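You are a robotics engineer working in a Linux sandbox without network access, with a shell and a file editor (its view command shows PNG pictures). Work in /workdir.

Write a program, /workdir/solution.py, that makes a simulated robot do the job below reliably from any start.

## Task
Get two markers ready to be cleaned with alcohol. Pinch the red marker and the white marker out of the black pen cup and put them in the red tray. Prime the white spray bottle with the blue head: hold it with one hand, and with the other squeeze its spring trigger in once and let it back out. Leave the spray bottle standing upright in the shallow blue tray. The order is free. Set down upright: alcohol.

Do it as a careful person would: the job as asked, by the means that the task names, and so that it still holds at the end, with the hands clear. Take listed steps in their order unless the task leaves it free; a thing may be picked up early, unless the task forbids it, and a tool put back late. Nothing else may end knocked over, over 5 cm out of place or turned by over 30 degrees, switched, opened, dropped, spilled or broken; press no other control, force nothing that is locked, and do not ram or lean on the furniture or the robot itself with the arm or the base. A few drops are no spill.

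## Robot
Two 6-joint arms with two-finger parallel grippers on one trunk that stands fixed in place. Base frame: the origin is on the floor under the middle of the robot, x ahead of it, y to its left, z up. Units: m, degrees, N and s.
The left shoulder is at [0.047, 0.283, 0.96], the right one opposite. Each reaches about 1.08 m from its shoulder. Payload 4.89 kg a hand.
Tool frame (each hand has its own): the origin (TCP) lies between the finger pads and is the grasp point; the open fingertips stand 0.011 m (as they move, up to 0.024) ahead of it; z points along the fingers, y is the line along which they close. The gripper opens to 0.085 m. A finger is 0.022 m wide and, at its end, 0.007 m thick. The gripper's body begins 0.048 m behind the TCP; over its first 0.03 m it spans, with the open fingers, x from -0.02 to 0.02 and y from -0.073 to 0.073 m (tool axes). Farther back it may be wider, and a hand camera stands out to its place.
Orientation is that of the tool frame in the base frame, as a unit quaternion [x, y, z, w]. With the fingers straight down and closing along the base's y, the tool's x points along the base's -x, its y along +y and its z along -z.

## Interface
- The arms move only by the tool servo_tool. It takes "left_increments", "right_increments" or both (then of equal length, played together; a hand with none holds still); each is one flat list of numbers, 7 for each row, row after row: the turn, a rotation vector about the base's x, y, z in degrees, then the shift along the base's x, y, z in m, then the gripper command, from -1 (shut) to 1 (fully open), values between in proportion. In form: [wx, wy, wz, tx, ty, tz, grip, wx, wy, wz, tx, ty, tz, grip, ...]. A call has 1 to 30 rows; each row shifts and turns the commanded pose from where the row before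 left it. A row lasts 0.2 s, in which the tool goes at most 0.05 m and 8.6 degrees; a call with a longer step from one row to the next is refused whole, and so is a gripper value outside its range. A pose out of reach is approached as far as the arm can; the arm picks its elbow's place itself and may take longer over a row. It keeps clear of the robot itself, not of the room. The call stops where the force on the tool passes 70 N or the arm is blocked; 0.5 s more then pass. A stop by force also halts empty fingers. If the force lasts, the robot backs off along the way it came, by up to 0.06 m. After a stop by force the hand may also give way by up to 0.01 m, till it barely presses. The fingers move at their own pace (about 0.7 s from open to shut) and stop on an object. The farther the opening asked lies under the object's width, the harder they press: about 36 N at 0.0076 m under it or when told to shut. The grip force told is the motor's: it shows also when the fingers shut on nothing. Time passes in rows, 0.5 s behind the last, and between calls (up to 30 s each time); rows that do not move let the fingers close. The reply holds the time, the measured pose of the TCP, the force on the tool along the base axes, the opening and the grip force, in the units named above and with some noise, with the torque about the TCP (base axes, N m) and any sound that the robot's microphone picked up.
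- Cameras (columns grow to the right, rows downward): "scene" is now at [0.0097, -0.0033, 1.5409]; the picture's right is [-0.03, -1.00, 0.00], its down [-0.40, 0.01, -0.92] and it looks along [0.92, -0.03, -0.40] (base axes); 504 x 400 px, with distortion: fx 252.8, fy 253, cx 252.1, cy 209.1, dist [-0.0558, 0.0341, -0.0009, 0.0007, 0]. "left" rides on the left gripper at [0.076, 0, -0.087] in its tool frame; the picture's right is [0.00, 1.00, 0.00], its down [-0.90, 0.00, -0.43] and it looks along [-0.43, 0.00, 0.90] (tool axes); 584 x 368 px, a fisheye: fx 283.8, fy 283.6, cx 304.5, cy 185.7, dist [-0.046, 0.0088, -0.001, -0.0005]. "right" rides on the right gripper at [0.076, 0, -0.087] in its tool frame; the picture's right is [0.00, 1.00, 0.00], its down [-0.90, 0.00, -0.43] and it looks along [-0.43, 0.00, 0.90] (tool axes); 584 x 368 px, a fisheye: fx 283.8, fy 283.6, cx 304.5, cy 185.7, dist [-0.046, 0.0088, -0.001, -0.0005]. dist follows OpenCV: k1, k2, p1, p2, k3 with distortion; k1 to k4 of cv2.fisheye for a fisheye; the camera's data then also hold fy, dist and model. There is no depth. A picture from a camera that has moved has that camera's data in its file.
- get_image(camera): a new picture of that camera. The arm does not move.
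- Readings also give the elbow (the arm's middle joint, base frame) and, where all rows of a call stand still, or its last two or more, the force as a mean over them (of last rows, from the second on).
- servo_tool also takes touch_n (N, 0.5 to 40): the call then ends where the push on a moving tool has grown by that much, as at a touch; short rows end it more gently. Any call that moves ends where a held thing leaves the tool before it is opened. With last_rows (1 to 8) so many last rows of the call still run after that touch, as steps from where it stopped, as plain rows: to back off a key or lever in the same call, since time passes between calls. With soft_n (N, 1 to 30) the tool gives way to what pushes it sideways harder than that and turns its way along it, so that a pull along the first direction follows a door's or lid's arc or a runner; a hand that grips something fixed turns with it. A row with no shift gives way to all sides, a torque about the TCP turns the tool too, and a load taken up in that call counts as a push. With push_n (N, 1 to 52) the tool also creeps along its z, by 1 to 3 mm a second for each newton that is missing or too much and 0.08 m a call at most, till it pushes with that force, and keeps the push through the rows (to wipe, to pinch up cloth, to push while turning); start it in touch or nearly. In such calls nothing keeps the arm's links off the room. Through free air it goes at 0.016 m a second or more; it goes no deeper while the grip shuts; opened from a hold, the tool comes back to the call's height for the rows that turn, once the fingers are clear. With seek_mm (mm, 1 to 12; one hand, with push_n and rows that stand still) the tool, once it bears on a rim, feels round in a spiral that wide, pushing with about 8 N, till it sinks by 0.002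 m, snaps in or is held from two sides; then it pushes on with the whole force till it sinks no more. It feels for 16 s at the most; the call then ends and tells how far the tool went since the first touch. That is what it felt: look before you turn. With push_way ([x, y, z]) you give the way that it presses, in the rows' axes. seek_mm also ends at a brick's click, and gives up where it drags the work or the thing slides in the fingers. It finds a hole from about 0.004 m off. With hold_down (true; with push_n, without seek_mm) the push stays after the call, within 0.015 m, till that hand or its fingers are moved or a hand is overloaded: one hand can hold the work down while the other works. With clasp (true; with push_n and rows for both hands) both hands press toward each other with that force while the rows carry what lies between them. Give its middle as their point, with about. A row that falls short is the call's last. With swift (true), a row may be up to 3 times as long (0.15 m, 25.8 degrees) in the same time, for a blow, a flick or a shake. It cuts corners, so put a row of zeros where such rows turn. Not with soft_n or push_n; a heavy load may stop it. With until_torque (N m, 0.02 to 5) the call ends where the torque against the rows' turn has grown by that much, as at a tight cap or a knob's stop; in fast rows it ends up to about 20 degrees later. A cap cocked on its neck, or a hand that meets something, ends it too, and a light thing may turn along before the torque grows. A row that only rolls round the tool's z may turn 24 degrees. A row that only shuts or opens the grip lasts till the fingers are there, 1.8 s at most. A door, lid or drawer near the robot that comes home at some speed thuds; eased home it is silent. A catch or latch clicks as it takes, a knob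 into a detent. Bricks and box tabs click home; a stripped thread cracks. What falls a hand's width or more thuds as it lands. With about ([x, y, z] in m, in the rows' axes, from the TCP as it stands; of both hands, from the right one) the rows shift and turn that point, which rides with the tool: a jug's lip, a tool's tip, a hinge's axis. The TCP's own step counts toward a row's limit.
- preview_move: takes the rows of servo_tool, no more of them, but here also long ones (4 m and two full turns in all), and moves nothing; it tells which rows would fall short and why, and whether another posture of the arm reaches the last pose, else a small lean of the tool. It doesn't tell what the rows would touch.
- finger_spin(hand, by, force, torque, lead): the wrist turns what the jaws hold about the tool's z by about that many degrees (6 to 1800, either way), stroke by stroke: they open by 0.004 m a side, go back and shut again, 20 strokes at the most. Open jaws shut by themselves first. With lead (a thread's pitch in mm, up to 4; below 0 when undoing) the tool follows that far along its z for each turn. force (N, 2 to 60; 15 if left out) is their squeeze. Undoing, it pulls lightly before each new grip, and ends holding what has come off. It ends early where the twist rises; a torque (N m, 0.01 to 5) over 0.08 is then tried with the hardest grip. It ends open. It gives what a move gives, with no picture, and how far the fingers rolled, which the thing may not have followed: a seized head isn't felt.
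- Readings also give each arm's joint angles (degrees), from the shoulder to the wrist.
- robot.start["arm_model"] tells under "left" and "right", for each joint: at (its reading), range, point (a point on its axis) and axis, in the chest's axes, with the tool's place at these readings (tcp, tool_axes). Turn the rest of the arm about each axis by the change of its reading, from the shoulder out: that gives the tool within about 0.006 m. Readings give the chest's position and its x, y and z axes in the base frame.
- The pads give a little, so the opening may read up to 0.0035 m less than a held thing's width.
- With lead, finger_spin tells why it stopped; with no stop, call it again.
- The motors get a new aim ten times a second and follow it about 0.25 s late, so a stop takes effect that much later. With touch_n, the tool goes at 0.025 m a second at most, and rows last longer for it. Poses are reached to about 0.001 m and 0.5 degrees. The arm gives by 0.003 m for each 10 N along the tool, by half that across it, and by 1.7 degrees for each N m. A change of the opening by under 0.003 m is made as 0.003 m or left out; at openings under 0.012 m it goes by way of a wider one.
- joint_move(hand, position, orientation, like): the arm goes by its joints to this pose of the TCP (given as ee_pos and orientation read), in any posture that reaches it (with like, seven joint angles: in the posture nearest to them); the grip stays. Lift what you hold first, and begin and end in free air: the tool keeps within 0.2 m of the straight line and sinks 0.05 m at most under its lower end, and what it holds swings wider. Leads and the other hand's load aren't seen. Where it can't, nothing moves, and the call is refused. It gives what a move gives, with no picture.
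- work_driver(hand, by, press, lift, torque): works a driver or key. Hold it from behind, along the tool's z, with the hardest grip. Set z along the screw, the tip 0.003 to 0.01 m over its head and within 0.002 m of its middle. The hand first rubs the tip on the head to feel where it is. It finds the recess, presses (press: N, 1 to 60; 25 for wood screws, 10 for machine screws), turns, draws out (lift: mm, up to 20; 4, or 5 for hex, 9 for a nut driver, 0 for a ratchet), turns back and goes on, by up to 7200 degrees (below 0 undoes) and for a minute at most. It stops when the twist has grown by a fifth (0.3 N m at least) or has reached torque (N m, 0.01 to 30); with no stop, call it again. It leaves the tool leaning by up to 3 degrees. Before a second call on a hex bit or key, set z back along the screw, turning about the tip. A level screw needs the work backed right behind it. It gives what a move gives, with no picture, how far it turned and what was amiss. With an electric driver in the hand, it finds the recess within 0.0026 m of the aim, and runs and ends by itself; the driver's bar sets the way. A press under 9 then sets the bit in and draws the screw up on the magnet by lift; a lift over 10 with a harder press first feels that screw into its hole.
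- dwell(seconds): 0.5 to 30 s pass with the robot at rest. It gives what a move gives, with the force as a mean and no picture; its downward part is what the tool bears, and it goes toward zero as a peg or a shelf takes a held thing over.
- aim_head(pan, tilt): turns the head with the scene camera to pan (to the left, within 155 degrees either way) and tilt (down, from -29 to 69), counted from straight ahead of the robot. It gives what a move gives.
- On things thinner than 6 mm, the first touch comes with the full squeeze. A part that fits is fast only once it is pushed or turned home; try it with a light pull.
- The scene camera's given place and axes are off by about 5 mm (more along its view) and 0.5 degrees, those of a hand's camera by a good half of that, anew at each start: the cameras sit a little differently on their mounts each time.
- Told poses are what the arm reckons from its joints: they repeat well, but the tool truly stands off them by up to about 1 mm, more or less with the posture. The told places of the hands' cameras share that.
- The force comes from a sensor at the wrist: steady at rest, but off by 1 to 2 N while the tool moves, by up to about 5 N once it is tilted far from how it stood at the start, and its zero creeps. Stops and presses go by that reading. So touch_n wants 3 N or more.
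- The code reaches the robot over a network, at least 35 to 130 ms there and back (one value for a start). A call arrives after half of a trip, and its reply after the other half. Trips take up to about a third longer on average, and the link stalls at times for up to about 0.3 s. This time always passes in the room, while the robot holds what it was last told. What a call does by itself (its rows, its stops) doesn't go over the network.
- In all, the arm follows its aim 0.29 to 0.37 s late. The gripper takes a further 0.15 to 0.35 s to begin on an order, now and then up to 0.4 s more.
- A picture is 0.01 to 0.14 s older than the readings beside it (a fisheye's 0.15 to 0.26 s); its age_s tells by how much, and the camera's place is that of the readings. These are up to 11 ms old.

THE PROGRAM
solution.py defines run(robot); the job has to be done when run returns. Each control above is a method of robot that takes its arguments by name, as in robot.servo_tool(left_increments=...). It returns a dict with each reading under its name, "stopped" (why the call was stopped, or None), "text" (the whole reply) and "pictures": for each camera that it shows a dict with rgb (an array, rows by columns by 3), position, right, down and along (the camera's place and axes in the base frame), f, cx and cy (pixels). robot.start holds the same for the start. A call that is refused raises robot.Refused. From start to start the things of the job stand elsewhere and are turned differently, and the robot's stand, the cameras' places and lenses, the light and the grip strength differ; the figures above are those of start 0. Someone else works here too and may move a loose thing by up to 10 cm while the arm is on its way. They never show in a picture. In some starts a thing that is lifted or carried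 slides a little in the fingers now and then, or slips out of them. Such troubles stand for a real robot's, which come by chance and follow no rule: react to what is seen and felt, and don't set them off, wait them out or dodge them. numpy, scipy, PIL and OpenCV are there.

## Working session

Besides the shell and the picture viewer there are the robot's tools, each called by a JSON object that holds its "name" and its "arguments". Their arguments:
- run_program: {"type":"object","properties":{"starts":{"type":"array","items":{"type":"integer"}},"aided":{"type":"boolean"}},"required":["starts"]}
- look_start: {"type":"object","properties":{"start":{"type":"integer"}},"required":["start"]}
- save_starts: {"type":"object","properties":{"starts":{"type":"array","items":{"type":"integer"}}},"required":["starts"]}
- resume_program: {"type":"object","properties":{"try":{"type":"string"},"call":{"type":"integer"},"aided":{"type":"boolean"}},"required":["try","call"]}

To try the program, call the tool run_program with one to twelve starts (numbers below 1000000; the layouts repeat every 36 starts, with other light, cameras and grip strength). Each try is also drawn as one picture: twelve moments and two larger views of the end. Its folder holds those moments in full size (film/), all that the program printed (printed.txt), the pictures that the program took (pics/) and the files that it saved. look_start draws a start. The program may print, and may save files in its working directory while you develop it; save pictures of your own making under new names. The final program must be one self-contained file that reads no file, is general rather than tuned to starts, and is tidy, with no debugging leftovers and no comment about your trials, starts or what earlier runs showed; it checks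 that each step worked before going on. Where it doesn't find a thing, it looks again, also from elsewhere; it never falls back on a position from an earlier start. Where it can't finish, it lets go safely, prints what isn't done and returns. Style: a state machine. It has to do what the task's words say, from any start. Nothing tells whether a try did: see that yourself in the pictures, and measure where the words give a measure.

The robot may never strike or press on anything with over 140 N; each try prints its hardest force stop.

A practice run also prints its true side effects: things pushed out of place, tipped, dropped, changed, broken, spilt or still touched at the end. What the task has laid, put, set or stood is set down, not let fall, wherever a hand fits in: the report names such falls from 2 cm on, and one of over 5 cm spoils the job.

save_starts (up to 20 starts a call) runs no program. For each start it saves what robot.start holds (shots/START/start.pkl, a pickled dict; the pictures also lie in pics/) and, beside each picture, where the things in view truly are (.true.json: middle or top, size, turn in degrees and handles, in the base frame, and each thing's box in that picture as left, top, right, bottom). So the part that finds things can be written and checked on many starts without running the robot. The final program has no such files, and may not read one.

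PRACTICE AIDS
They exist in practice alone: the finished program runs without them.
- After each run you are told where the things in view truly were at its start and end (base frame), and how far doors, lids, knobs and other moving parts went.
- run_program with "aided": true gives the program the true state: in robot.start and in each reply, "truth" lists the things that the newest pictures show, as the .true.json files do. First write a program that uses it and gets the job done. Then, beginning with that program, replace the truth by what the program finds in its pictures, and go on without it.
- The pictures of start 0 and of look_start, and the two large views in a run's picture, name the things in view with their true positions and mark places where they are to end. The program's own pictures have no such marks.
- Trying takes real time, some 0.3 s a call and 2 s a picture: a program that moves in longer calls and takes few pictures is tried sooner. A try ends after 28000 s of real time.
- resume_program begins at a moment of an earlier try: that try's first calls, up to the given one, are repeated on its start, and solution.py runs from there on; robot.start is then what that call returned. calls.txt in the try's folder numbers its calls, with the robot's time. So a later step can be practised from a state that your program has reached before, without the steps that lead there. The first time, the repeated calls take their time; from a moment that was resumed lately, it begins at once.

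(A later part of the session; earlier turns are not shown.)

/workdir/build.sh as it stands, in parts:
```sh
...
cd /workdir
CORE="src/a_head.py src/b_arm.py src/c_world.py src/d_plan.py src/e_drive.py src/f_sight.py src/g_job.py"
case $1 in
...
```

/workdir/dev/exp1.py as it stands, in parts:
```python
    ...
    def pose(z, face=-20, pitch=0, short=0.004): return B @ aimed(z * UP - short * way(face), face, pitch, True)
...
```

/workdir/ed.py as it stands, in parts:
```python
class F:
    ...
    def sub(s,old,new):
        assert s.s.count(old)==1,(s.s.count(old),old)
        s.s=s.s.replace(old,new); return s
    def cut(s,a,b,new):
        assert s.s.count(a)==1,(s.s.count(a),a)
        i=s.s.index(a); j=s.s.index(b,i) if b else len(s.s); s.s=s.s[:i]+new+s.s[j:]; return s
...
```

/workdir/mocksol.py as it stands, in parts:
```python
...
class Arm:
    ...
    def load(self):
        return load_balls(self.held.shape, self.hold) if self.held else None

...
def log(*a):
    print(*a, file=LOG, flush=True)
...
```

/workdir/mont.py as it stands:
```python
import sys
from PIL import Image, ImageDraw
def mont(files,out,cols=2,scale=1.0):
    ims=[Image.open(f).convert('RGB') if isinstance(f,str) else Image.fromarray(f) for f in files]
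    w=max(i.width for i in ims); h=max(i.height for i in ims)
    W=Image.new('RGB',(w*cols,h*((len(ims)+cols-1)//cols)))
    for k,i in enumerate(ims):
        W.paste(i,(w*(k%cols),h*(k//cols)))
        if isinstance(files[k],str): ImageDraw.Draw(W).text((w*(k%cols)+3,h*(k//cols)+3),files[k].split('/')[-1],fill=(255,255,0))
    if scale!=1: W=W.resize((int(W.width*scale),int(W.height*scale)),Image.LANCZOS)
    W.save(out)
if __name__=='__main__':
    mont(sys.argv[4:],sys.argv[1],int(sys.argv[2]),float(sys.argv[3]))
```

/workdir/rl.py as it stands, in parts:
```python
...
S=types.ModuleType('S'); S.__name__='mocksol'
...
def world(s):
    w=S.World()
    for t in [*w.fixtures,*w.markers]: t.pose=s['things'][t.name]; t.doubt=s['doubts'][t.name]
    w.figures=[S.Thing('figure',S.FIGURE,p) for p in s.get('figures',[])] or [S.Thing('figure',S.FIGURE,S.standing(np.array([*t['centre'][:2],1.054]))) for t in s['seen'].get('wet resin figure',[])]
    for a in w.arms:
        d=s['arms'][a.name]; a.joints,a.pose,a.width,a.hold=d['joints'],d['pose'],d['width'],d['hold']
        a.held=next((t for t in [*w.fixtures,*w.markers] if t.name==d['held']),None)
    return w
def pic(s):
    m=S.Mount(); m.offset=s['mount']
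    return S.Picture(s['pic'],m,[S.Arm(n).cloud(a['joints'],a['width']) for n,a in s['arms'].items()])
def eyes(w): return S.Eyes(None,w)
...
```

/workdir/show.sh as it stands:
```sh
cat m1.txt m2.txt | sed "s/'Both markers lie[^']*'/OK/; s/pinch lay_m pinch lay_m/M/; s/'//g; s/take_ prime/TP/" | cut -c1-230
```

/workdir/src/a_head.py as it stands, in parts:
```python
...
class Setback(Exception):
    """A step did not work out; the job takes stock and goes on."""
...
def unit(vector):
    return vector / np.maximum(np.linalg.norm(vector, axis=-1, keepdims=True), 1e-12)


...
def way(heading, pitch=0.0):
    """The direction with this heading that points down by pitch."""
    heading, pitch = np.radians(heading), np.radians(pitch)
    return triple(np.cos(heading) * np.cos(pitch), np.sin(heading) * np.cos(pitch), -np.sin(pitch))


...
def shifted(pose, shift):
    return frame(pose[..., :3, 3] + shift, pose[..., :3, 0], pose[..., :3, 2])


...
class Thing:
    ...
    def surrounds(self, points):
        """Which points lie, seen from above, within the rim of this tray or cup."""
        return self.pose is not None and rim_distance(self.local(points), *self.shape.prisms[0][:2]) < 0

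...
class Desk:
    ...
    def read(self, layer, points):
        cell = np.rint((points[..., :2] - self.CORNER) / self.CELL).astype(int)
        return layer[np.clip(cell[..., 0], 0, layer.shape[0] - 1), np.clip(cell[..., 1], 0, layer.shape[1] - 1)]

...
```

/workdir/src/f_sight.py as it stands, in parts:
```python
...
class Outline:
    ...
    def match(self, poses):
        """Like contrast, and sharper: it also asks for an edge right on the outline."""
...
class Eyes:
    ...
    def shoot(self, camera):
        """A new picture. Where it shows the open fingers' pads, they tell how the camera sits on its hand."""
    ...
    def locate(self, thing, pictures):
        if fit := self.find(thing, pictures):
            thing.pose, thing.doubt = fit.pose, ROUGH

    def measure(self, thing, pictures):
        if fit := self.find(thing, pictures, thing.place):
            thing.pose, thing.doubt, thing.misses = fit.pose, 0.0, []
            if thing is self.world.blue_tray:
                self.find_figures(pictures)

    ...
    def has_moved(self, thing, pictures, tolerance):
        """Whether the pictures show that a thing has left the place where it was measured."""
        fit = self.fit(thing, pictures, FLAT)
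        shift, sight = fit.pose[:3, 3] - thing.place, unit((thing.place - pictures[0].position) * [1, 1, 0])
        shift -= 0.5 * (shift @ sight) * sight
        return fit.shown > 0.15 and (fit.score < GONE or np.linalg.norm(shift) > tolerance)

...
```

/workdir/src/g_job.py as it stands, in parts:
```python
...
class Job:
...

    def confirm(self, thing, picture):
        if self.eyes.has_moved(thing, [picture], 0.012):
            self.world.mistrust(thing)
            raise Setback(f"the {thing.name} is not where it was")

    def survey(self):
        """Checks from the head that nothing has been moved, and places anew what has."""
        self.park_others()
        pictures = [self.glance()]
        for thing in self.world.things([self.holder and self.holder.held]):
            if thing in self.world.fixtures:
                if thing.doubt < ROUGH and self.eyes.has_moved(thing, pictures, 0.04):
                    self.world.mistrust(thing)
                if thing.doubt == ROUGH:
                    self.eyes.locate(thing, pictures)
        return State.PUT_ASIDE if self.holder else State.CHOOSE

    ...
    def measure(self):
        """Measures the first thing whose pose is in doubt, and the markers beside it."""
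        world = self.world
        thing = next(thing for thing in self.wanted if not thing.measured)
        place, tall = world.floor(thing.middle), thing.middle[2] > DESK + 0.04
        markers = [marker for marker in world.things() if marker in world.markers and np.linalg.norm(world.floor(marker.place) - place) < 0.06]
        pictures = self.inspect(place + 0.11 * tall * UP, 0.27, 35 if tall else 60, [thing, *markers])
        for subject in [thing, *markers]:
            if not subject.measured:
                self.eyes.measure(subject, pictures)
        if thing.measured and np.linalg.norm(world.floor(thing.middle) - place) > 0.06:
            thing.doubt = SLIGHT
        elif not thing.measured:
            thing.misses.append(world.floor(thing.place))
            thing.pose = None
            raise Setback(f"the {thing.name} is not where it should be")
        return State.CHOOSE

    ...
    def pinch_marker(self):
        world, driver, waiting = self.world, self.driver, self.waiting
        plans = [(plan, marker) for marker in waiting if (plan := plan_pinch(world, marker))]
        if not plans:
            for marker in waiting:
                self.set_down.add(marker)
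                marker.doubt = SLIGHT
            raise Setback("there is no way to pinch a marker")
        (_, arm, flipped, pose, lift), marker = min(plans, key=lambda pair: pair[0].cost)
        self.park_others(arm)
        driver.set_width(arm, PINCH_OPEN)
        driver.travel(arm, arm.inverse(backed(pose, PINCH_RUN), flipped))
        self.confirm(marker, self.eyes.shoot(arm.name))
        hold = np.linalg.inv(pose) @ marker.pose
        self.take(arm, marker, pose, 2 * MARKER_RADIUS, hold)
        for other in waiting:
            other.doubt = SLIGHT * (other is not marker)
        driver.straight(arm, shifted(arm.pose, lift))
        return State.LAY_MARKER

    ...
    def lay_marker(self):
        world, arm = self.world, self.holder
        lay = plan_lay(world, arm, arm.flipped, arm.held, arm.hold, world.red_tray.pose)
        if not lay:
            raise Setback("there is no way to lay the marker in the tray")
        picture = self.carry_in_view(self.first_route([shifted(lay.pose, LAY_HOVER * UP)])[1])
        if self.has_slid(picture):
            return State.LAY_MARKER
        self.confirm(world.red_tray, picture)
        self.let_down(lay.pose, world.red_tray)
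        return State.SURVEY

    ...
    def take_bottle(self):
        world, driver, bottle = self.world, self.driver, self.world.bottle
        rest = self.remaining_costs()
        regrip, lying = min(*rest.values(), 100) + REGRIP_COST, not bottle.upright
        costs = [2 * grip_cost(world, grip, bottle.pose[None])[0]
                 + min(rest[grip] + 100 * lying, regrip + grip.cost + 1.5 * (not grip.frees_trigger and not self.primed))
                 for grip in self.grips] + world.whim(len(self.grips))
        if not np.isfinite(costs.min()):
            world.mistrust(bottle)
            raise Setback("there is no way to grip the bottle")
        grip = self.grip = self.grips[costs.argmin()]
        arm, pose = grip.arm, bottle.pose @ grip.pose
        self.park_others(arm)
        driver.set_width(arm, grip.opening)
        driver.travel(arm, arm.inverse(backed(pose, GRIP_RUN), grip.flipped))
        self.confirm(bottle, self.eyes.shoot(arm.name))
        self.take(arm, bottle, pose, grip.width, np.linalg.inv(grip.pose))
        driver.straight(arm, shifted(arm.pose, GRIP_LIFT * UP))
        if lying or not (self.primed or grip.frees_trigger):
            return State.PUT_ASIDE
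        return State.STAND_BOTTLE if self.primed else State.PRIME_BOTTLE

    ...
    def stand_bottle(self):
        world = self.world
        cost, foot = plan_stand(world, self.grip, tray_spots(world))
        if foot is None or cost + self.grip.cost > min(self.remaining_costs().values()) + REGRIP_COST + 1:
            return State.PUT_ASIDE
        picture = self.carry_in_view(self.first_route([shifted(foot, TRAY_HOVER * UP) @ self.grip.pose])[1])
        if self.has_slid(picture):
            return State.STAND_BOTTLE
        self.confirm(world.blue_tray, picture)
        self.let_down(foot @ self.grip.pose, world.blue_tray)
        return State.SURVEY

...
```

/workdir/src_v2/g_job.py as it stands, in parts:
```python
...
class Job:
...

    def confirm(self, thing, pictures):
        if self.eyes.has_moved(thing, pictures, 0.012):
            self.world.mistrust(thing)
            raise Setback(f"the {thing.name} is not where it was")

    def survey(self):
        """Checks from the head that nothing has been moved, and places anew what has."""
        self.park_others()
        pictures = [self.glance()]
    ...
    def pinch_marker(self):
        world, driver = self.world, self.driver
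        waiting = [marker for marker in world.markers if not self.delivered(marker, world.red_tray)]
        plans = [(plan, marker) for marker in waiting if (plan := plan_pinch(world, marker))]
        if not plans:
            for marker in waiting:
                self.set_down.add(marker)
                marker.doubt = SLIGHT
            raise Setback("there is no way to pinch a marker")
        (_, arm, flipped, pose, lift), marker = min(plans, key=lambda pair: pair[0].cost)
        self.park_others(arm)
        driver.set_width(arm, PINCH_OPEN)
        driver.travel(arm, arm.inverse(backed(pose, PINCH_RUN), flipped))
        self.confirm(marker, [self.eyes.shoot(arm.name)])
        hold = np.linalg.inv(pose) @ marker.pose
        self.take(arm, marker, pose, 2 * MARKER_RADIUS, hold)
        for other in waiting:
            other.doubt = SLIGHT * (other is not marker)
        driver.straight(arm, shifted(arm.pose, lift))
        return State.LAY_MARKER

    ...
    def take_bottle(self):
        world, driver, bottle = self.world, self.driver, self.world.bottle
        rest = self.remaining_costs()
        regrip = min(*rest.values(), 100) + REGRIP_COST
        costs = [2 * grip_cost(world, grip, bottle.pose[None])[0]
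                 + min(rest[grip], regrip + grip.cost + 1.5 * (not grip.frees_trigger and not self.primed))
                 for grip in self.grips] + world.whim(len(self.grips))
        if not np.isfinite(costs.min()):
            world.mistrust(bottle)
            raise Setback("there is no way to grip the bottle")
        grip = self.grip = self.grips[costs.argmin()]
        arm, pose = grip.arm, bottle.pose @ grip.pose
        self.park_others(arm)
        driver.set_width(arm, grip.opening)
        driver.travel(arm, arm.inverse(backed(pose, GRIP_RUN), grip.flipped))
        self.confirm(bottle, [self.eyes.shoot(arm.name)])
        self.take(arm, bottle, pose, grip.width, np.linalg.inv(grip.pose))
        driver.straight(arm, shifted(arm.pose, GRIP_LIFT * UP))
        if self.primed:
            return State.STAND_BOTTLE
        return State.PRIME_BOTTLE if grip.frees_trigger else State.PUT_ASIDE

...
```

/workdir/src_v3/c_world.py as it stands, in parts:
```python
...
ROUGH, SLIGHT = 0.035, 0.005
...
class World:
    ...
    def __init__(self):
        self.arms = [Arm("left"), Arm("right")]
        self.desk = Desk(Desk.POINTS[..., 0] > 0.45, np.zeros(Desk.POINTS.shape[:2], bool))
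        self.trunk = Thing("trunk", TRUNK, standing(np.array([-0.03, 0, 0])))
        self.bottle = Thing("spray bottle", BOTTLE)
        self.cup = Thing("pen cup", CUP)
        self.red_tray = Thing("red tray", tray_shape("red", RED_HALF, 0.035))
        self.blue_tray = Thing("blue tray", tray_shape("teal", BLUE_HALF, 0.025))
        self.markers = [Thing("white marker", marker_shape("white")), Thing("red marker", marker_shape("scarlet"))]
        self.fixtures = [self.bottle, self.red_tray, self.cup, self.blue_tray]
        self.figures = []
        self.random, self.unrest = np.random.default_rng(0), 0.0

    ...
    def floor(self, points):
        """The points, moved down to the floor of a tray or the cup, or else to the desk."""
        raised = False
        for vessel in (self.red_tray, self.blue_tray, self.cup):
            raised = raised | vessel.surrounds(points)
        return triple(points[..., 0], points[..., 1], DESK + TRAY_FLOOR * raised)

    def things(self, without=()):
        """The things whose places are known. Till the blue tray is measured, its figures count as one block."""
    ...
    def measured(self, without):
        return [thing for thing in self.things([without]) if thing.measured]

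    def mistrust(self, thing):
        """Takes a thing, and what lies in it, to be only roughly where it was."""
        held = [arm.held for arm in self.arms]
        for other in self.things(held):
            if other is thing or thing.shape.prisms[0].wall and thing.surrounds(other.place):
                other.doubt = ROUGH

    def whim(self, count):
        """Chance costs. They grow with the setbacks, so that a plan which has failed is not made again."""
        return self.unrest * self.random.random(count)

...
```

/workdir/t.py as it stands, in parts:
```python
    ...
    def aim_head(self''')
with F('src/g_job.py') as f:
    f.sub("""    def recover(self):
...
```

```bash
cd /workdir && cat mock.py | cut -c1-220; cat dev/truth_eyes.py | cut -c1-220; cat all.sh
```

```text
"""A kinematic stand-in for the robot, to try the planner offline."""
import sys, pickle, json, io, contextlib, time, numpy as np, importlib
from scipy.spatial.transform import Rotation as Rot
S=importlib.import_module('mocksol')
import kin
def layout(n):
    d=pickle.load(open(f'/workdir/shots/{n}/start.pkl','rb')); T={}
    for c in ['scene','left','right']:
        for t in json.load(open(f'/workdir/shots/{n}/pics/000_{c}.true.json'))['things']:
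            if 'trigger' in t['name']: continue
            t=dict(t)
            if 'top' in t: t['centre']=[*t['top'][:2],1.062]; t['tilt']=0
            T[(t['name'],tuple(np.round(t['centre'][:2],3)))]=t
    T=[t for t in T.values() if t['name']!='wet resin figure']
    return d,T
EXTRA=json.load(open('/workdir/extra.json'))
import os; LIE=int(os.environ.get('LIE',0))
class Mock:
    mock=True
    class Refused(Exception): pass
    def __init__(s,n,rng=None):
        d,T=layout(n); s.trace={}; s.t=0; s.pan=d['head pan, tilt'][0]
        T=[t for t in T if t['name'] not in('tape roll',) and not(t['name']=='marker pen' and t['tilt']>5)]
        for t in EXTRA.get(str(n),[]):
            if not any(u['name']==t['name'] for u in T): T.append(t)
        s.T=T
        if not any(t['name']=='pen cup' for t in T):
            m=min((t for t in T if t['name']=='marker pen'),key=lambda t:t['centre'][0]); T.append(dict(name='pen cup',centre=[m['centre'][0]+0.007,m['centre'][1]-0.012,1.097],yaw=0,tilt=0))
        tray=[t for t in T if t['name']=='drip tray'][0]
        for a in (-0.06,0.04):
            T.append(dict(name='wet resin figure',centre=list(np.array(tray['centre'])+a*S.way(tray['yaw'])),yaw=0,tilt=0))
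        b=s.b=[t for t in T if t['name']=='alcohol sprayer'][0]; b['pose']=S.true_bottle({'alcohol sprayer':[dict(b,tilt=0)]})
        if LIE:
            rng=np.random.default_rng(n+LIE*100); others=[t for t in T if t['name'] in('red tray','drip tray','pen cup')]
            shapes={'red tray':S.tray_shape('red',S.RED_HALF,.035),'drip tray':S.tray_shape('red',S.BLUE_HALF,.025),'pen cup':S.CUP}
            th=[S.Thing('',shapes[t['name']],S.standing(np.array([*t['centre'][:2],1.05]),t['yaw'])) for t in others]
            cup=np.array([t for t in others if t['name']=='pen cup'][0]['centre']); turn=-45 if cup[1]<-0.2 else 0
            while True:
                c=np.array((b if rng.random()<.5 else tray)['centre']); s.rest=rng.integers(4)
                P=S.standing(np.array([*(c[:2]+rng.uniform(-.18,.18,2)),1.05]),rng.uniform(0,360))@S.BOTTLE_LYING[s.rest]
                pts=S.placed(P,S.BOTTLE.corners)
                if all(S.rim_distance(t.local(pts),*t.shape.prisms[0][:2]).min()>0.005 for t in th) and ((pts-cup)@S.way(turn)).min()>-0.28: break
            b['pose']=P; b['centre']=S.placed(P,np.array([[.01,0,.106]]))[0].tolist()
        s.arms={}
        for h in('left','right'):
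            a=S.Arm(h); a.update(d); s.arms[h]=a; a.obj=None
        s.start=s.reply()
    def reply(s,stopped=None):
        r={'t':round(s.t,1),'stopped':stopped,'head pan, tilt':[s.pan,30],'text':'','truth':[dict(t,centre=[round(float(v),4) for v in t['centre']]) for t in s.T]}
        for h,a in s.arms.items():
            r.update({h+'_ee_pos':a.pose[:3,3].round(4).tolist(),h+'_orientation':Rot.from_matrix(a.pose[:3,:3]).as_quat().tolist(),h+'_joint angles':np.insert(a.joints,2,0).round(1).tolist(),h+'_grip_width':round(a.widt
        return r
    def move(s,a,pose,flip):
        q=kin.ik(a.name,pose[:3,3],pose[:3,:3],flip)
        if q is None or not kin.ok(q): return False
        a.joints,a.pose=q,pose
        if a.obj:
            t,hold=a.obj; P=pose@hold; t['centre']=P[:3,3].tolist()
            if 'pose' in t: t['pose']=P; t['centre']=S.placed(P,np.array([[.01,0,.106]]))[0].tolist()
            pass; t['tilt']=float(np.degrees(np.arccos(np.clip(P[2,2],-1,1)))); t['yaw']=float(S.heading_of(P[:3,0]))
            s.trace.setdefault(t['name'][0],[]).append(P[:3,3])
        return True
    def servo_tool(s,touch_n=None,**kw):
        stopped=None
        for k,v in kw.items():
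            a=s.arms[k.split('_')[0]]; rows=np.reshape(v,(-1,7))
            if len(rows)>30 or np.linalg.norm(rows[:,:3],axis=1).max()>8.6 or np.linalg.norm(rows[:,3:6],axis=1).max()>0.05: raise s.Refused('row too long')
            s.t+=0.2*len(rows)+0.6
            for r in rows:
                P=a.pose.copy(); P[:3,:3]=Rot.from_rotvec(r[:3],degrees=True).as_matrix()@P[:3,:3]; P[:3,3]+=r[3:6]
                if not s.move(a,P,a.joints[4]<0): stopped='out of reach'; break
                if touch_n and a.obj:
                    t=a.obj[0]; low=t['centre'][2]-(0.106 if t['name'][0]=='a' else 0.007)
                    if low<1.0545 and (t['name'][0]!='a' or low<1.0505 or np.linalg.norm(np.subtract(t['centre'],[u for u in s.T if u['name']=='drip tray'][0]['centre'])[:2])<0.1) or S.placed(a.pose,S.hand_balls(0.014)[:
            ask=(rows[-1,6]+1)/2*0.085
            if abs(ask-getattr(a,'ask',0.085))>1e-3:
                a.ask=ask; a.width=ask; a.obj=None
                for t in s.T:
                    c=np.array(t['centre']); rel=(c-a.pose[:3,3])@a.pose[:3,:3]
                    if t['name']=='marker pen' and ask<0.014 and abs(rel[1])<0.008 and np.linalg.norm(rel)<0.07:
                        a.width=0.0135; a.obj=(t,np.linalg.inv(a.pose)@S.standing(c))
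                    if t['name'][0]=='a' and ask<0.05 and np.linalg.norm(rel)<0.07:
                        if ask>0.03: a.width=0.051; continue
                        g=np.linalg.inv(t['pose'])@a.pose; a.width=0.030 if g[2,3]>.131 else 0.042 if g[2,3]>.106 else 0.05 if abs(g[0,1])<0.7 else 0.066; a.obj=(t,np.linalg.inv(g))
        return s.reply(stopped)
    def joint_move(s,hand,position,orientation,like):
        a=s.arms[hand]; P=np.eye(4); P[:3,:3]=Rot.from_quat(orientation).as_matrix(); P[:3,3]=position
        s.move(a,P,like[5]<0); s.t+=3; return s.reply()
    def aim_head(s,pan,tilt): s.pan=pan; s.t+=1; return s.reply()
    def dwell(s,seconds): return s.reply()
    def get_image(s,camera):
        p=np.array([0,0,1.53]) if camera=='scene' else S.placed(s.arms[camera].pose,S.CAMERA_AT[None])[0]
        return dict(truth=s.reply()['truth'],pictures={camera:dict(position=p)},stopped=None,text='')
if __name__=='__main__':
    verbose=sys.argv[1]=='-v'
    for n in map(int,sys.argv[1+verbose:]):
        out=io.StringIO(); t0=time.time()
        try:
            m=Mock(n)
            with contextlib.redirect_stdout(out): job=S.run(m)
            d=job.world.desk
            out.write(' '.join('%s:h%.2f,e%.2f'%(k,np.array(v)[:,2].max()-1.05,d.read(d.beyond,np.array(v)).max()) for k,v in m.trace.items())+'\n')
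        except Exception as e:
            import traceback; out.write('EXC '+traceback.format_exc()[-700:].replace('\n',' / '))
        L=out.getvalue().split('\n')
        if verbose: print('\n'.join(L))
        print(n,getattr(m,'rest',''),'%.0fs'%(time.time()-t0),'robot %.0fs'%m.t,' '.join(l[3:8] for l in L if l.startswith('==') and l[3:8] not in('choos','measu','surve','searc')),[l for l in L if l and l[0] not in ' ='
# ---- development only: perception from the true state
class Shot:
    def __init__(s, d): s.position = np.array(d["position"])
class Eyes:
    def __init__(s, robot, world):
        s.robot, s.world = robot, world
    def shoot(s, camera):
        return Shot(s.robot.get_image(camera=camera)["pictures"][camera])
    def true_pose(s, thing):
        seen = s.robot.seen; w = s.world
        def foot(t, z=DESK): return standing(np.array([*t["centre"][:2], z]), t["yaw"])
        if thing is w.bottle: return true_bottle(seen)
        if thing is w.red_tray: return foot(seen["red tray"][0])
        if thing is w.blue_tray: return foot(seen["drip tray"][0])
        if thing is w.cup: return foot(seen["pen cup"][0])
        ms = seen["marker pen"]
        if thing.doubt == SLIGHT and not thing.upright: return thing.pose
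        ms = [t for t in ms if t["tilt"] < 5]
        d = np.array([-0.021, 0.012, 0]) @ standing(np.zeros(3), s.turn)[:3, :3].T
        return standing(np.array(max(ms, key=lambda t: np.dot(t["centre"], d) * (1 if thing.name[0] == "w" else -1))["centre"]))
    def map_desk(s, pictures):
        w = s.world; cup = s.true_pose(w.cup)[:3, 3]
        s.turn = turn = -45 if cup[1] < -0.2 else 0
        P = (Desk.POINTS - cup) @ standing(np.zeros(3), turn)[:3, :3]
        top = (P[..., 0] > -0.29) & (P[..., 1] < 0.62) & (P[..., 0] < 0.9) & (P[..., 1] > -1.1)
        bare = top & (np.hypot(P[..., 0] - 0.21, P[..., 1] + 0.02) > 0.09) & (P[..., 0] < 0.5)
        w.desk = Desk(top, bare)
    def locate(s, thing, pictures): thing.pose, thing.doubt = s.true_pose(thing), ROUGH
    def measure(s, thing, pictures):
        import os
        if os.environ.get("LIE") and thing in s.world.markers:
            thing.pose = s.world.red_tray.pose @ frame(triple(0, 0.02 * (thing.name[0] == "w") - 0.01, 0.011), UP, way(0)); thing.doubt = 0.0; s.job.set_down.add(thing); return
        log("   view", thing.name, [(round(float(np.linalg.norm(p.position - thing.middle)), 2), int(heading_of(thing.middle - p.position))) for p in pictures])
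        thing.pose, thing.doubt = s.true_pose(thing), 0.0
        if thing is s.world.blue_tray:
            s.world.figures = [Thing("figure", FIGURE, standing(np.array([*t["centre"][:2], DESK + TRAY_FLOOR]))) for t in s.robot.seen["wet resin figure"]]
    def has_moved(s, thing, pictures, tolerance): return False
    def find_slid(s, arm, own, sides): return None
export OMP_NUM_THREADS=1; (python3 mock.py $(seq 0 17) > m1.txt & python3 mock.py $(seq 18 35) > m2.txt; wait); bash show.sh
```

```bash
cd /workdir && cat > tm.py <<'EOF'
"""has_moved on stored pictures: false alarms, and detection of emulated shifts"""
from rl import *
import sys
from multiprocessing import Pool
def one(d):
    out=[]; L=open(d+'/log.txt').read().split('\n'); st=None; rnd=np.random.default_rng(1); cur=[]
    cases=[]
    for l in L:
        if l.startswith('=='):
            if st=='measure' and len(cur)==3: cases.append((st,cur))
            st=l[3:]; cur=[]
        m=re.match(r'  \[(\d+)\] get_image',l)
        if m:
            cur.append(int(m.group(1)))
            if st in('pinch_marker','survey'): cases.append((st,[int(m.group(1))]))
    for st,ns in cases:
        ss=[pickle.load(open(f'{d}/state_{n:03d}.pkl','rb')) for n in ns]; w=world(ss[-1]); ps=[pic(s) for s in ss]; e=eyes(w)
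        if st=='pinch_marker': ts=[w.cup]
        elif st=='survey': ts=[t for t in w.fixtures if t.pose is not None and t.doubt<S.ROUGH and not any(a.held is t for a in w.arms)]
        else:
            th=next((t for t in w.fixtures+w.markers if not t.measured),None)
            ts=[v for v in (w.cup,w.red_tray,w.blue_tray) if th is not None and th.pose is not None and v.measured and v.surrounds(th.place)]
        for t in ts:
            p0=t.pose
            for k in range(3):
                sh=(k>0)*rnd.uniform(.03,.1)*S.way(rnd.uniform(0,360)); t.pose=S.shifted(p0,sh)
                fit=e.fit(t,ps,S.FLAT); shift,sight=fit.pose[:3,3]-t.place,S.unit((t.place-ps[0].position)*[1,1,0]); shift-=0.5*(shift@sight)*sight
                out.append((st,t.name,k>0,fit.score,fit.shown,np.linalg.norm(shift),np.linalg.norm(sh),d[5:],ns))
            t.pose=p0
    return out
if __name__=='__main__':
    ds=[d for pat in sys.argv[1:] for d in sorted(glob.glob(f'runs/{pat}*'))]
    with Pool(2) as p: R=sum(p.map(one,ds),[])
    pickle.dump(R,open('tm.pkl','wb'))
    for key in sorted({r[:3] for r in R}):
        A=np.array([r[3:6] for r in R if r[:3]==key]); q=lambda v:np.percentile(v,[0,5,50,95,100]).round(2).tolist()
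        print(key,len(A),'score',q(A[:,0]),'shown',q(A[:,1])[:3],'d',q(A[:,2]*100))
EOF
export OMP_NUM_THREADS=1; time python3 tm.py 015 016 2>&1 | tail -30
```

```text
('measure', 'blue tray', False) 18 score [0.52, 0.52, 0.6, 0.66, 0.69] shown [0.68, 0.71, 0.84] d [0.02, 0.03, 0.13, 0.38, 0.48]
('measure', 'blue tray', True) 36 score [0.0, 0.07, 0.37, 0.62, 0.63] shown [0.55, 0.6, 0.82] d [0.26, 0.49, 2.59, 4.96, 5.14]
('measure', 'pen cup', False) 18 score [0.6, 0.64, 0.72, 0.78, 0.78] shown [0.93, 0.96, 1.0] d [0.01, 0.01, 0.06, 0.19, 0.24]
('measure', 'pen cup', True) 36 score [0.08, 0.09, 0.11, 0.15, 0.78] shown [0.81, 0.87, 1.0] d [0.22, 0.36, 0.94, 2.09, 3.59]
('measure', 'red tray', False) 36 score [0.66, 0.7, 0.78, 0.85, 0.86] shown [0.95, 0.95, 1.0] d [0.01, 0.03, 0.07, 0.36, 0.39]
('measure', 'red tray', True) 72 score [0.0, 0.05, 0.26, 0.73, 0.79] shown [0.83, 0.88, 0.95] d [0.33, 0.54, 2.08, 4.13, 7.06]
('pinch_marker', 'pen cup', False) 37 score [0.15, 0.55, 0.71, 0.83, 0.86] shown [0.06, 0.62, 0.79] d [0.01, 0.02, 0.13, 0.35, 0.53]
('pinch_marker', 'pen cup', True) 74 score [0.0, 0.03, 0.2, 0.82, 0.86] shown [0.0, 0.24, 0.79] d [0.0, 0.5, 1.87, 2.86, 3.29]
('survey', 'blue tray', False) 95 score [0.29, 0.34, 0.6, 0.82, 0.91] shown [0.39, 0.85, 0.95] d [0.19, 0.39, 0.87, 1.37, 1.64]
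('survey', 'blue tray', True) 190 score [0.01, 0.06, 0.37, 0.8, 0.91] shown [0.38, 0.67, 0.94] d [0.09, 0.71, 2.06, 4.5, 6.19]
('survey', 'pen cup', False) 95 score [0.33, 0.74, 0.89, 0.95, 0.97] shown [1.0, 1.0, 1.0] d [0.05, 0.25, 0.67, 1.31, 1.55]
('survey', 'pen cup', True) 190 score [-0.0, 0.03, 0.81, 0.95, 0.97] shown [0.56, 1.0, 1.0] d [0.31, 0.74, 3.1, 7.29, 8.92]
('survey', 'red tray', False) 95 score [0.41, 0.5, 0.76, 0.9, 0.94] shown [1.0, 1.0, 1.0] d [0.13, 0.2, 0.6, 1.31, 1.33]
('survey', 'red tray', True) 190 score [0.01, 0.09, 0.43, 0.85, 0.93] shown [0.75, 0.91, 1.0] d [0.21, 0.45, 2.71, 5.77, 9.68]
('survey', 'spray bottle', False) 83 score [0.26, 0.38, 0.55, 0.68, 0.73] shown [0.76, 0.83, 0.9] d [0.09, 0.3, 0.87, 2.32, 3.05]
('survey', 'spray bottle', True) 166 score [-0.01, -0.0, 0.14, 0.66, 0.7] shown [0.71, 0.83, 0.91] d [0.0, 0.15, 2.0, 5.56, 7.77]
real	0m51.384s
user	1m31.958s
sys	0m0.542s
```

```bash
cd /workdir && python3 - <<'EOF'
import pickle,numpy as np
R=pickle.load(open('tm.pkl','rb'))
for key in sorted({r[:2] for r in R}):
    for tol,gone in ((0.012,.16),(0.012,.3),(0.008,.3)) if key[0]!='survey' else ((0.04,.16),(0.025,.16),(0.02,.25)):
        f=lambda r: r[4]>.15 and (r[3]<gone or r[5]>tol)
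        print(key,tol,gone,'false %d'%sum(f(r) for r in R if r[:2]==key and not r[2]),'detect %.2f'%np.mean([f(r) for r in R if r[:2]==key and r[2]]))
print([r[3:] for r in R if r[0]=='pinch_marker' and not r[2] and r[3]<.55])
EOF
```

```text
('measure', 'blue tray') 0.012 0.16 false 0 detect 0.94
('measure', 'blue tray') 0.012 0.3 false 0 detect 0.97
('measure', 'blue tray') 0.008 0.3 false 0 detect 1.00
('measure', 'pen cup') 0.012 0.16 false 0 detect 1.00
('measure', 'pen cup') 0.012 0.3 false 0 detect 1.00
('measure', 'pen cup') 0.008 0.3 false 0 detect 1.00
('measure', 'red tray') 0.012 0.16 false 0 detect 0.94
('measure', 'red tray') 0.012 0.3 false 0 detect 0.99
('measure', 'red tray') 0.008 0.3 false 0 detect 1.00
('pinch_marker', 'pen cup') 0.012 0.16 false 0 detect 0.91
('pinch_marker', 'pen cup') 0.012 0.3 false 0 detect 0.95
('pinch_marker', 'pen cup') 0.008 0.3 false 0 detect 0.95
('survey', 'blue tray') 0.04 0.16 false 0 detect 0.28
('survey', 'blue tray') 0.025 0.16 false 0 detect 0.56
('survey', 'blue tray') 0.02 0.25 false 0 detect 0.82
('survey', 'pen cup') 0.04 0.16 false 0 detect 0.53
('survey', 'pen cup') 0.025 0.16 false 0 detect 0.84
('survey', 'pen cup') 0.02 0.25 false 0 detect 0.96
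('survey', 'red tray') 0.04 0.16 false 0 detect 0.37
('survey', 'red tray') 0.025 0.16 false 0 detect 0.65
('survey', 'red tray') 0.02 0.25 false 0 detect 0.85
('survey', 'spray bottle') 0.04 0.16 false 0 detect 0.69
('survey', 'spray bottle') 0.025 0.16 false 3 detect 0.88
('survey', 'spray bottle') 0.02 0.25 false 12 detect 0.94
[(np.float32(0.15224841), 0.0625, np.float64(0.003939707920402862), np.float64(0.0), '015_start71', [110]), (np.float32(0.5373379), 0.8125, np.float64(0.001344939947896871), np.float64(0.0), '016_start76', [42]), (np.float32(0.5477468), 0.7083333333333334, np.float64(0.0018554723803897077), np.float64(0.0), '016_start79', [80])]
```

```bash
cd /workdir && for d in runs/0{0[7-9],1[0-9]}_start*; do if grep -q "slipped out" $d/printed.txt 2>/dev/null; then echo "$d: $(grep 'slipped out' $d/printed.txt | tr '\n' ';' | cut -c1-150) | $(tail -1 $d/printed.txt | cut -c1-40) | $(grep -o 'alcohol s \[[^]]*\] y[-0-9.]* t[89][0-9]' $d/log.txt | head -1) $(grep -o '^grip[lr][0-9/-]*N*' $d/log.txt | tr '\n' ' ')"; fi; done; ls -d runs/0{0[7-9],1[0-9]}_start* | wc -l; cat src/b_arm.py
```

```text
runs/011_start2: LAY_MARKER: the red marker slipped out of the left hand; | Not done: the white marker is not in the |  
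runs/012_start18: SURVEY: the spray bottle slipped out of the right hand; | Not done: the spray bottle does not stan | alcohol s [0.823, -0.444, 1.087] y-153.0 t83 
runs/012_start20: LAY_MARKER: the red marker slipped out of the left hand; | Not done: the red marker is not in the r |  
runs/013_start68: STAND_BOTTLE: the spray bottle slipped out of the right hand; | Both markers lie in the red tray, and th | alcohol s [0.614, -0.333, 1.087] y-176.0 t83 gripr75/0 gripr75/0 gripr75/-90 
runs/015_start71: LAY_MARKER: the white marker slipped out of the left hand; | Both markers lie in the red tray, and th |  gripr75/-90 gripl75/180 
runs/017_start80: STAND_BOTTLE: the spray bottle slipped out of the right hand; | Not done: the spray bottle does not stan | alcohol s [1.035, -0.326, 1.075] y-129.0 t90 gripr75/180 
runs/018_start80: SEARCH: the spray bottle slipped out of the right hand; | Both markers lie in the red tray, and th |  gripr75/90 
runs/019_start92: LAY_MARKER: the red marker slipped out of the left hand; | Both markers lie in the red tray, and th |  gripr75/0 gripr75/0 
runs/019_start93: PUT_ASIDE: the spray bottle slipped out of the right hand; | Not done: the spray bottle is not primed | alcohol s [0.932, -0.142, 1.075] y-90.0 t90 gripr75/-90 
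runs/019_start95: PINCH_MARKER: the white marker slipped out of the left hand; | Both markers lie in the red tray, and th |  gripl75/0 gripr75/90 gripr75/90 
87
# ---------------------------------------------------------------- the arms

OPEN = 0.085
MOUNT = np.array([0.06, 0.42, 0.96])
UPPER_ARM, FOREARM, SIDE_STEP, WRIST, HAND = 0.425, 0.392, 0.134, 0.100, 0.242
JOINT_RANGE = np.array([[-120, 120], [-60, 100], [10, 155], [-62, 268], [-155, 155], [-171, 171]], float)
WRIST_LOCK = 12.0
CAMERA_AT, CAMERA_TILT = np.array([0.076, 0.0, -0.087]), 25.5
HEAD_HEIGHT = 1.53
PAD_BALLS, INNER_BALLS = 30, 18

# An arm has two postures. With the wrist flipped, the hand lies level close over the desk, its camera on top.
REST = {False: np.array([-15.0, -10, 45, 35, 90, 0]), True: np.array([-15.0, -10, 60, -40, -90, 0])}
GATE = {False: np.array([-35.0, -10, 60, 0, 25, 0]), True: np.array([-35.0, -10, 60, 0, -25, 0])}


def fingertip(width):
    """How far the fingertips stand ahead of the TCP at this opening."""
    return np.sqrt(0.0571 ** 2 - (width / 2 - 0.005) ** 2) - 0.032


def hand_balls(width):
    """Balls that fill the hand, in the tool frame: fingers, palm, camera and barrel."""
    tip, sides = fingertip(width), np.array([-1, 1])
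    knuckle = np.array([0.050 + 0.13 * width, -0.068 - 0.2 * width])
    links = np.linspace([width / 2 + 0.013, tip - 0.045], knuckle, 4)
    return np.vstack([balls([-0.007, 0, 0.007], sides * (width / 2 + 0.004), tip - np.linspace(0.004, 0.034, 5), 0.004),
                      *[balls([-0.009, 0.009], sides * y, [z], 0.011) for y, z in links],
                      balls([0], [-0.03, 0, 0.03], [-0.068, -0.092], 0.020),
                      [[0.082, 0, -0.102, 0.023], [0.052, 0, -0.117, 0.014]],
                      balls([0], [0], np.linspace(-0.262, -0.128, 6), 0.044)])


def strain(joints):
    """A cost that grows toward a stretched elbow, a locked wrist and the ends of the joints' ranges."""
    room = np.minimum(joints - JOINT_RANGE[:, 0], JOINT_RANGE[:, 1] - joints)
    room = np.concatenate([room, np.abs(joints[..., 4:5]) - WRIST_LOCK], axis=-1)
    return np.nan_to_num(np.sum(np.maximum(1 - room / 20, 0) ** 2, axis=-1), nan=np.inf)


class Cloud:
    """An obstacle made of balls."""

    def __init__(self, centres, radii):
        self.centres, self.radii = centres, radii

    def bounds(self):
        return (self.centres - self.radii[:, None]).min(axis=0), (self.centres + self.radii[:, None]).max(axis=0)

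    def distance(self, points):
        return (cdist(points, self.centres) - self.radii).min(axis=1)


class Arm:
    """The model and the last readings of one arm. The right arm is the mirror image of the left."""

    def __init__(self, name):
        self.name = name
        self.mirror = np.array([1.0, 1.0 if name == "left" else -1.0, 1.0])
        self.mount = MOUNT * self.mirror
        self.joints = self.pose = self.width = self.squeeze = self.force = None
        self.asked_width = OPEN
        self.held = self.held_width = None
        self.hold = self.slide_way = None  # How the held thing sits, and which way it may slide, in the tool frame.

    def update(self, reply):
        reading = {key[len(self.name) + 1:]: value for key, value in reply.items() if key.startswith(self.name)}
        axes = Rotation.from_quat(reading["orientation"]).as_matrix()
        self.pose = frame(np.array(reading["ee_pos"]), axes[:, 0], axes[:, 2])
        self.joints = np.delete(reading["joint angles"], 2)
        self.width, self.squeeze = reading["grip_width"], reading["grip_force"]
        self.force = np.array(reading.get("mean force", reading["wrist_force"]))
        if self.held:
            self.held.pose = self.pose @ self.hold

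    @property
    def flipped(self):
        return bool(self.joints[4] < 0)

    @property
    def load(self):
        return load_balls(self.held.shape, self.hold) if self.held else None

    def chain(self, joints):
        """The tool pose, and the links as (from, to, radius, number of balls), for rows of joint angles."""
        swing, lean, bend, tip, side, roll = np.moveaxis(np.asarray(joints, float), -1, 0)
        across = way(90 - swing)
        upper, fore, link, down = (way(-swing, angle) for angle in
                                   (lean - 90, lean + bend - 90, lean + bend - tip, lean + bend - tip + 90))
        side, roll = np.radians(side)[..., None], np.radians(roll)[..., None]
        z = np.sin(side) * down - np.cos(side) * across
        x = np.sin(roll) * np.cross(z, link) - np.cos(roll) * link
        elbow = MOUNT + UPPER_ARM * upper
        end = elbow + FOREARM * fore
        wrist = end - SIDE_STEP * across
        links = [(MOUNT + 0.12 * upper - 0.138 * across, elbow - 0.138 * across, 0.056, 7),
                 (elbow - 0.155 * across, elbow - 0.01 * across, 0.062, 4),
                 (elbow - 0.007 * across, end - 0.007 * across, 0.046, 10),
                 (end + 0.012 * across, wrist, 0.047, 5),
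                 (wrist - 0.02 * link, wrist + WRIST * link, 0.047, 4)]
        tool = frame((wrist + WRIST * link + HAND * z) * self.mirror, x * self.mirror, z * self.mirror)
        return tool, [(a * self.mirror, b * self.mirror, radius, count) for a, b, radius, count in links]

    def forward(self, joints):
        return self.chain(joints)[0]

    def inverse(self, pose, flipped):
        """The joint angles for tool poses in this posture; NaN where there are none."""
        x, z, origin = (pose[..., :3, column] * self.mirror for column in (0, 2, 3))
        centre = origin - HAND * z - MOUNT
        sign = -1 if flipped else 1
        with np.errstate(invalid="ignore"):
            heading = heading_of(centre) + np.degrees(np.arcsin(SIDE_STEP / np.hypot(centre[..., 0], centre[..., 1])))
            ahead, across = way(heading), way(heading + 90)
            side = sign * np.arccos(np.clip(-dot(z, across), -1, 1))
            slope = np.degrees(np.arctan2(sign * dot(z, ahead), sign * z[..., 2])) - 180
            link = way(heading, slope)
            wrist = centre - WRIST * link
            out, up = dot(wrist, ahead), wrist[..., 2]
            bend = np.arccos((out ** 2 + up ** 2 - UPPER_ARM ** 2 - FOREARM ** 2) / (2 * UPPER_ARM * FOREARM))
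            lean = np.arctan2(out, up) - np.arctan2(FOREARM * np.sin(bend), UPPER_ARM + FOREARM * np.cos(bend))
            tip = (np.degrees(lean + bend) - slope + 77) % 360 - 77
            roll = np.arctan2(dot(x, np.cross(z, link)), -dot(x, link))
            joints = np.stack([-heading, np.degrees(lean), np.degrees(bend), tip, np.degrees(side), np.degrees(roll)], -1)
            good = np.all((joints > JOINT_RANGE[:, 0]) & (joints < JOINT_RANGE[:, 1]), axis=-1)
            good &= np.abs(joints[..., 4]) > WRIST_LOCK
        return np.where(good[..., None], joints, np.nan)

    def body(self, joints, width, load=None):
        """Centres and radii of the balls that fill the links, the hand and its load, and how many are the links'."""
        tool, links = self.chain(joints)
        hand = hand_balls(width) if load is None else np.vstack([hand_balls(width), load])
        centres = [np.linspace(a, b, count, axis=-2) for a, b, _, count in links]
        radii = np.concatenate([np.full(count, radius) for _, _, radius, count in links])
        return np.concatenate(centres + [placed(tool, hand[:, :3])], axis=-2), np.append(radii, hand[:, 3]), len(radii)

    def cloud(self, joints=None, width=None, load=None):
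        """The room that the arm takes up, as it stands or at rows of joint angles."""
        joints = np.atleast_2d(self.joints if joints is None else joints)
        centres, radii, _ = self.body(joints, self.width if width is None else width, load)
        return Cloud(centres.reshape(-1, 3), np.tile(radii, len(joints)))


def load_balls(shape, hold):
    return np.column_stack([placed(hold, shape.load[:, :3]), shape.load[:, 3]])
```

```bash
cd /workdir && cp -r src src_v4 && cat > e1.py <<'EOF'
from ed import F
with F('src/c_world.py') as f:
    f.sub("""        self.fixtures = [self.bottle, self.red_tray, self.cup, self.blue_tray]
""","""        self.vessels = [self.red_tray, self.cup, self.blue_tray]
        self.fixtures = [self.bottle, *self.vessels]
""")
    f.sub("for vessel in (self.red_tray, self.blue_tray, self.cup):","for vessel in self.vessels:")
    f.cut("    def mistrust(self, thing):","    def whim(self",'''    def vessel_of(self, thing):
        """The tray or cup in which a thing rests, or else the thing itself."""
        return next((vessel for vessel in self.vessels if thing not in self.vessels and vessel.surrounds(thing.place)), thing)

    def contents(self, vessel):
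        return [thing for thing in self.things([vessel, *(arm.held for arm in self.arms)]) if self.vessel_of(thing) is vessel]

    def mistrust(self, thing):
        """Takes a thing to be only roughly where it was, and with it the vessel that holds it and all in there."""
        vessel = self.vessel_of(thing)
        for other in [vessel, *self.contents(vessel)]:
            other.doubt = ROUGH

    def put(self, thing, pose, doubt):
        """Gives a thing the pose in which it is seen. Contents that are as much in doubt as it was go along."""
        if thing.pose is not None:
            for other in self.contents(thing):
                if other.doubt == ROUGH:
                    other.pose = shifted(other.pose, pose[:3, 3] - thing.place)
        thing.pose, thing.doubt = pose, doubt

''')
with F('src/f_sight.py') as f:
    f.sub("            thing.pose, thing.doubt = fit.pose, ROUGH\n","            self.world.put(thing, fit.pose, ROUGH)\n")
    f.sub("            thing.pose, thing.doubt, thing.misses = fit.pose, 0.0, []\n","            self.world.put(thing, fit.pose, 0.0)\n            thing.misses = []\n")
with F('src/g_job.py') as f:
    f.cut("    def confirm(self, thing, picture):","    def survey(self):",'''    def confirm(self, thing, pictures):
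        """Makes sure that a thing, and the vessel in which it rests, are still where they were measured."""
        for subject in {thing: None, self.world.vessel_of(thing): None}:
            if subject.measured and self.eyes.has_moved(subject, pictures, 0.012):
                self.world.mistrust(subject)
                raise Setback(f"the {subject.name} is not where it was")

''')
    f.sub("pictures, 0.04):","pictures, 0.025):")
    f.sub("""[thing, *markers])
        for subject""","""[thing, *markers])
        self.confirm(thing, pictures)
        for subject""")
    f.sub("self.confirm(marker, self.eyes.shoot(arm.name))","self.confirm(marker, [self.eyes.shoot(arm.name)])")
    f.sub("self.confirm(bottle, self.eyes.shoot(arm.name))","self.confirm(bottle, [self.eyes.shoot(arm.name)])")
    f.sub("self.confirm(world.red_tray, picture)","self.confirm(world.red_tray, [picture])")
    f.sub("self.confirm(world.blue_tray, picture)","self.confirm(world.blue_tray, [picture])")
EOF
cat ed.py; python3 e1.py; grep -n "def whim" -B2 src/c_world.py; cat show.sh
```

```text
class F:
    def __init__(s,p): s.p='/workdir/'+p; s.s=open(s.p).read()
    def sub(s,old,new):
        assert s.s.count(old)==1,(s.s.count(old),old)
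        s.s=s.s.replace(old,new); return s
    def cut(s,a,b,new):
        assert s.s.count(a)==1,(s.s.count(a),a)
        i=s.s.index(a); j=s.s.index(b,i) if b else len(s.s); s.s=s.s[:i]+new+s.s[j:]; return s
    def __enter__(s): return s
    def __exit__(s,t,*a):
        if t is None: open(s.p,'w').write(s.s)
70-        thing.pose, thing.doubt = pose, doubt
71-
72:    def whim(self, count):
cat m1.txt m2.txt | sed "s/'Both markers lie[^']*'/OK/; s/pinch lay_m pinch lay_m/M/; s/'//g; s/take_ prime/TP/" | cut -c1-230
```

```bash
cd /workdir && cat > e2.py <<'EOF'
from ed import F
with F('src/c_world.py') as f:
    f.cut("    def put(self, thing, pose, doubt):","    def whim(self",'''    def put(self, thing, pose, doubt):
        """Gives a thing the pose in which it is seen. Markers that are roughly in it go along."""
        for other in self.contents(thing):
            if other in self.markers and other.doubt == ROUGH:
                other.pose = shifted(other.pose, pose[:3, 3] - thing.place)
        thing.pose, thing.doubt = pose, doubt

''')
EOF
python3 e2.py; ./build.sh mock; export OMP_NUM_THREADS=1; (LIE=1 python3 mock.py $(seq 0 17) > m1.txt & LIE=1 python3 mock.py $(seq 18 35) > m2.txt; wait); bash show.sh | cut -c1-200
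```

```text
0 0 10s robot 295s take_ put_a TP stand finis [gripr119/-105, gripr75/180, OK, a:h0.11,e-0.09]
1 1 17s robot 446s take_ recov take_ recov take_ recov take_ recov take_ recov take_ recov take_ recov take_ recov take_ recov take_ recov take_ recov take_ recov take_ recov take_ recov take_ finis [
2 2 15s robot 403s take_ recov take_ recov take_ recov take_ recov take_ recov take_ recov take_ recov take_ recov take_ recov take_ recov take_ recov take_ recov take_ recov take_ recov take_ finis [
3 0 16s robot 330s take_ put_a TP stand put_a take_ stand finis [gripr119/-75, gripr75/0, gripr137/-45, OK, a:h0.11,e-0.25]
4 1 9s robot 278s take_ put_a TP stand finis [gripr75/90, gripr75/0, OK, a:h0.07,e-0.14]
5 3 14s robot 458s take_ recov take_ recov take_ recov take_ recov take_ recov take_ recov take_ recov take_ recov take_ recov take_ recov take_ recov take_ recov take_ recov take_ recov take_ finis [
6 3 19s robot 340s take_ put_a TP stand put_a take_ stand finis [gripr137/30, gripr75/0, gripr137/-45, OK, a:h0.07,e-0.19]
7 1 16s robot 381s take_ recov take_ recov take_ recov take_ recov take_ recov take_ recov take_ recov take_ recov take_ recov take_ recov take_ recov take_ recov take_ recov take_ recov take_ finis [
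8 2 9s robot 282s take_ put_a TP stand finis [gripr75/180, gripr75/180, OK, a:h0.09,e-0.14]
9 3 15s robot 360s take_ put_a TP stand put_a take_ stand finis [gripr137/-60, gripr75/0, gripr75/-90, OK, a:h0.07,e-0.27]
10 1 10s robot 265s take_ put_a TP stand finis [gripr75/90, gripr75/180, OK, a:h0.11,e-0.12]
11 2 17s robot 383s take_ recov take_ recov take_ recov take_ recov take_ recov take_ recov take_ recov take_ recov take_ recov take_ recov take_ recov take_ recov take_ recov take_ recov take_ finis 
12 3 8s robot 290s take_ put_a TP stand finis [gripr75/0, gripr75/0, OK, a:h0.17,e-0.14]
13 1 15s robot 442s take_ recov take_ recov take_ recov take_ recov take_ recov take_ recov take_ recov take_ recov take_ recov take_ recov take_ recov take_ recov take_ recov take_ recov take_ finis 
14 0 15s robot 409s take_ recov take_ recov take_ recov take_ recov take_ recov take_ recov take_ recov take_ recov take_ recov take_ recov take_ recov take_ recov take_ recov take_ recov take_ finis 
15 0 15s robot 412s take_ recov take_ recov take_ recov take_ recov take_ recov take_ recov take_ recov take_ recov take_ recov take_ recov take_ recov take_ recov take_ recov take_ recov take_ finis 
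16 2 18s robot 356s take_ recov take_ recov take_ recov take_ recov take_ recov take_ recov take_ recov take_ recov take_ recov take_ recov take_ recov take_ recov take_ recov take_ recov take_ finis 
17 0 16s robot 428s take_ recov take_ recov take_ recov take_ recov take_ recov take_ recov take_ recov take_ recov take_ recov take_ recov take_ recov take_ recov take_ recov take_ recov take_ finis 
18 3 20s robot 347s take_ put_a TP stand put_a take_ stand finis [gripr75/0, gripr75/0, gripr137/-45, OK, a:h0.07,e-0.17]
19 2 14s robot 354s take_ recov take_ recov take_ recov take_ recov take_ recov take_ recov take_ recov take_ recov take_ recov take_ recov take_ recov take_ recov take_ recov take_ recov take_ finis 
20 3 14s robot 470s take_ recov take_ recov take_ recov take_ recov take_ recov take_ recov take_ recov take_ recov take_ recov take_ recov take_ recov take_ recov take_ recov take_ recov take_ finis 
21 0 9s robot 265s take_ put_a TP stand finis [gripr75/-90, gripr75/180, OK, a:h0.11,e-0.11]
22 0 15s robot 445s take_ recov take_ recov take_ recov take_ recov take_ recov take_ recov take_ recov take_ recov take_ recov take_ recov take_ recov take_ recov take_ recov take_ recov take_ finis 
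23 0 15s robot 439s take_ recov take_ recov take_ recov take_ recov take_ recov take_ recov take_ recov take_ recov take_ recov take_ recov take_ recov take_ recov take_ recov take_ recov take_ finis 
24 2 15s robot 444s take_ recov take_ recov take_ recov take_ recov take_ recov take_ recov take_ recov take_ recov take_ recov take_ recov take_ recov take_ recov take_ recov take_ recov take_ finis 
25 1 8s robot 281s take_ put_a TP stand finis [gripr119/75, gripr75/0, OK, a:h0.09,e-0.33]
26 2 27s robot 333s take_ put_a recov put_a recov put_a recov put_a recov put_a recov put_a recov put_a recov put_a recov put_a recov put_a recov put_a recov put_a recov put_a recov put_a recov put_a 
27 3 11s robot 281s take_ put_a TP stand finis [gripr137/30, gripl75/0, OK, a:h0.12,e-0.12]
28 0 9s robot 280s take_ put_a TP stand finis [gripr119/-75, gripr75/0, OK, a:h0.11,e-0.23]
29 0 16s robot 420s take_ recov take_ recov take_ recov take_ recov take_ recov take_ recov take_ recov take_ recov take_ recov take_ recov take_ recov take_ recov take_ recov take_ recov take_ finis 
30 1 14s robot 374s take_ recov take_ recov take_ recov take_ recov take_ recov take_ recov take_ recov take_ recov take_ recov take_ recov take_ recov take_ recov take_ recov take_ recov take_ finis 
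31 3 9s robot 279s take_ put_a TP stand finis [gripl137/-30, gripr75/0, OK, a:h0.11,e-0.13]
32 0 8s robot 276s take_ put_a TP stand finis [gripr119/-75, gripr75/0, OK, a:h0.07,e-0.29]
33 2 16s robot 444s take_ recov take_ recov take_ recov take_ recov take_ recov take_ recov take_ recov take_ recov take_ recov take_ recov take_ recov take_ recov take_ recov take_ recov take_ finis 
34 1 16s robot 337s take_ put_a TP stand put_a take_ stand finis [gripr119/75, gripr75/0, gripr137/-45, OK, a:h0.11,e-0.23]
35 3 11s robot 272s take_ put_a TP stand finis [gripl75/0, gripl75/0, OK, a:h0.11,e-0.14]
```

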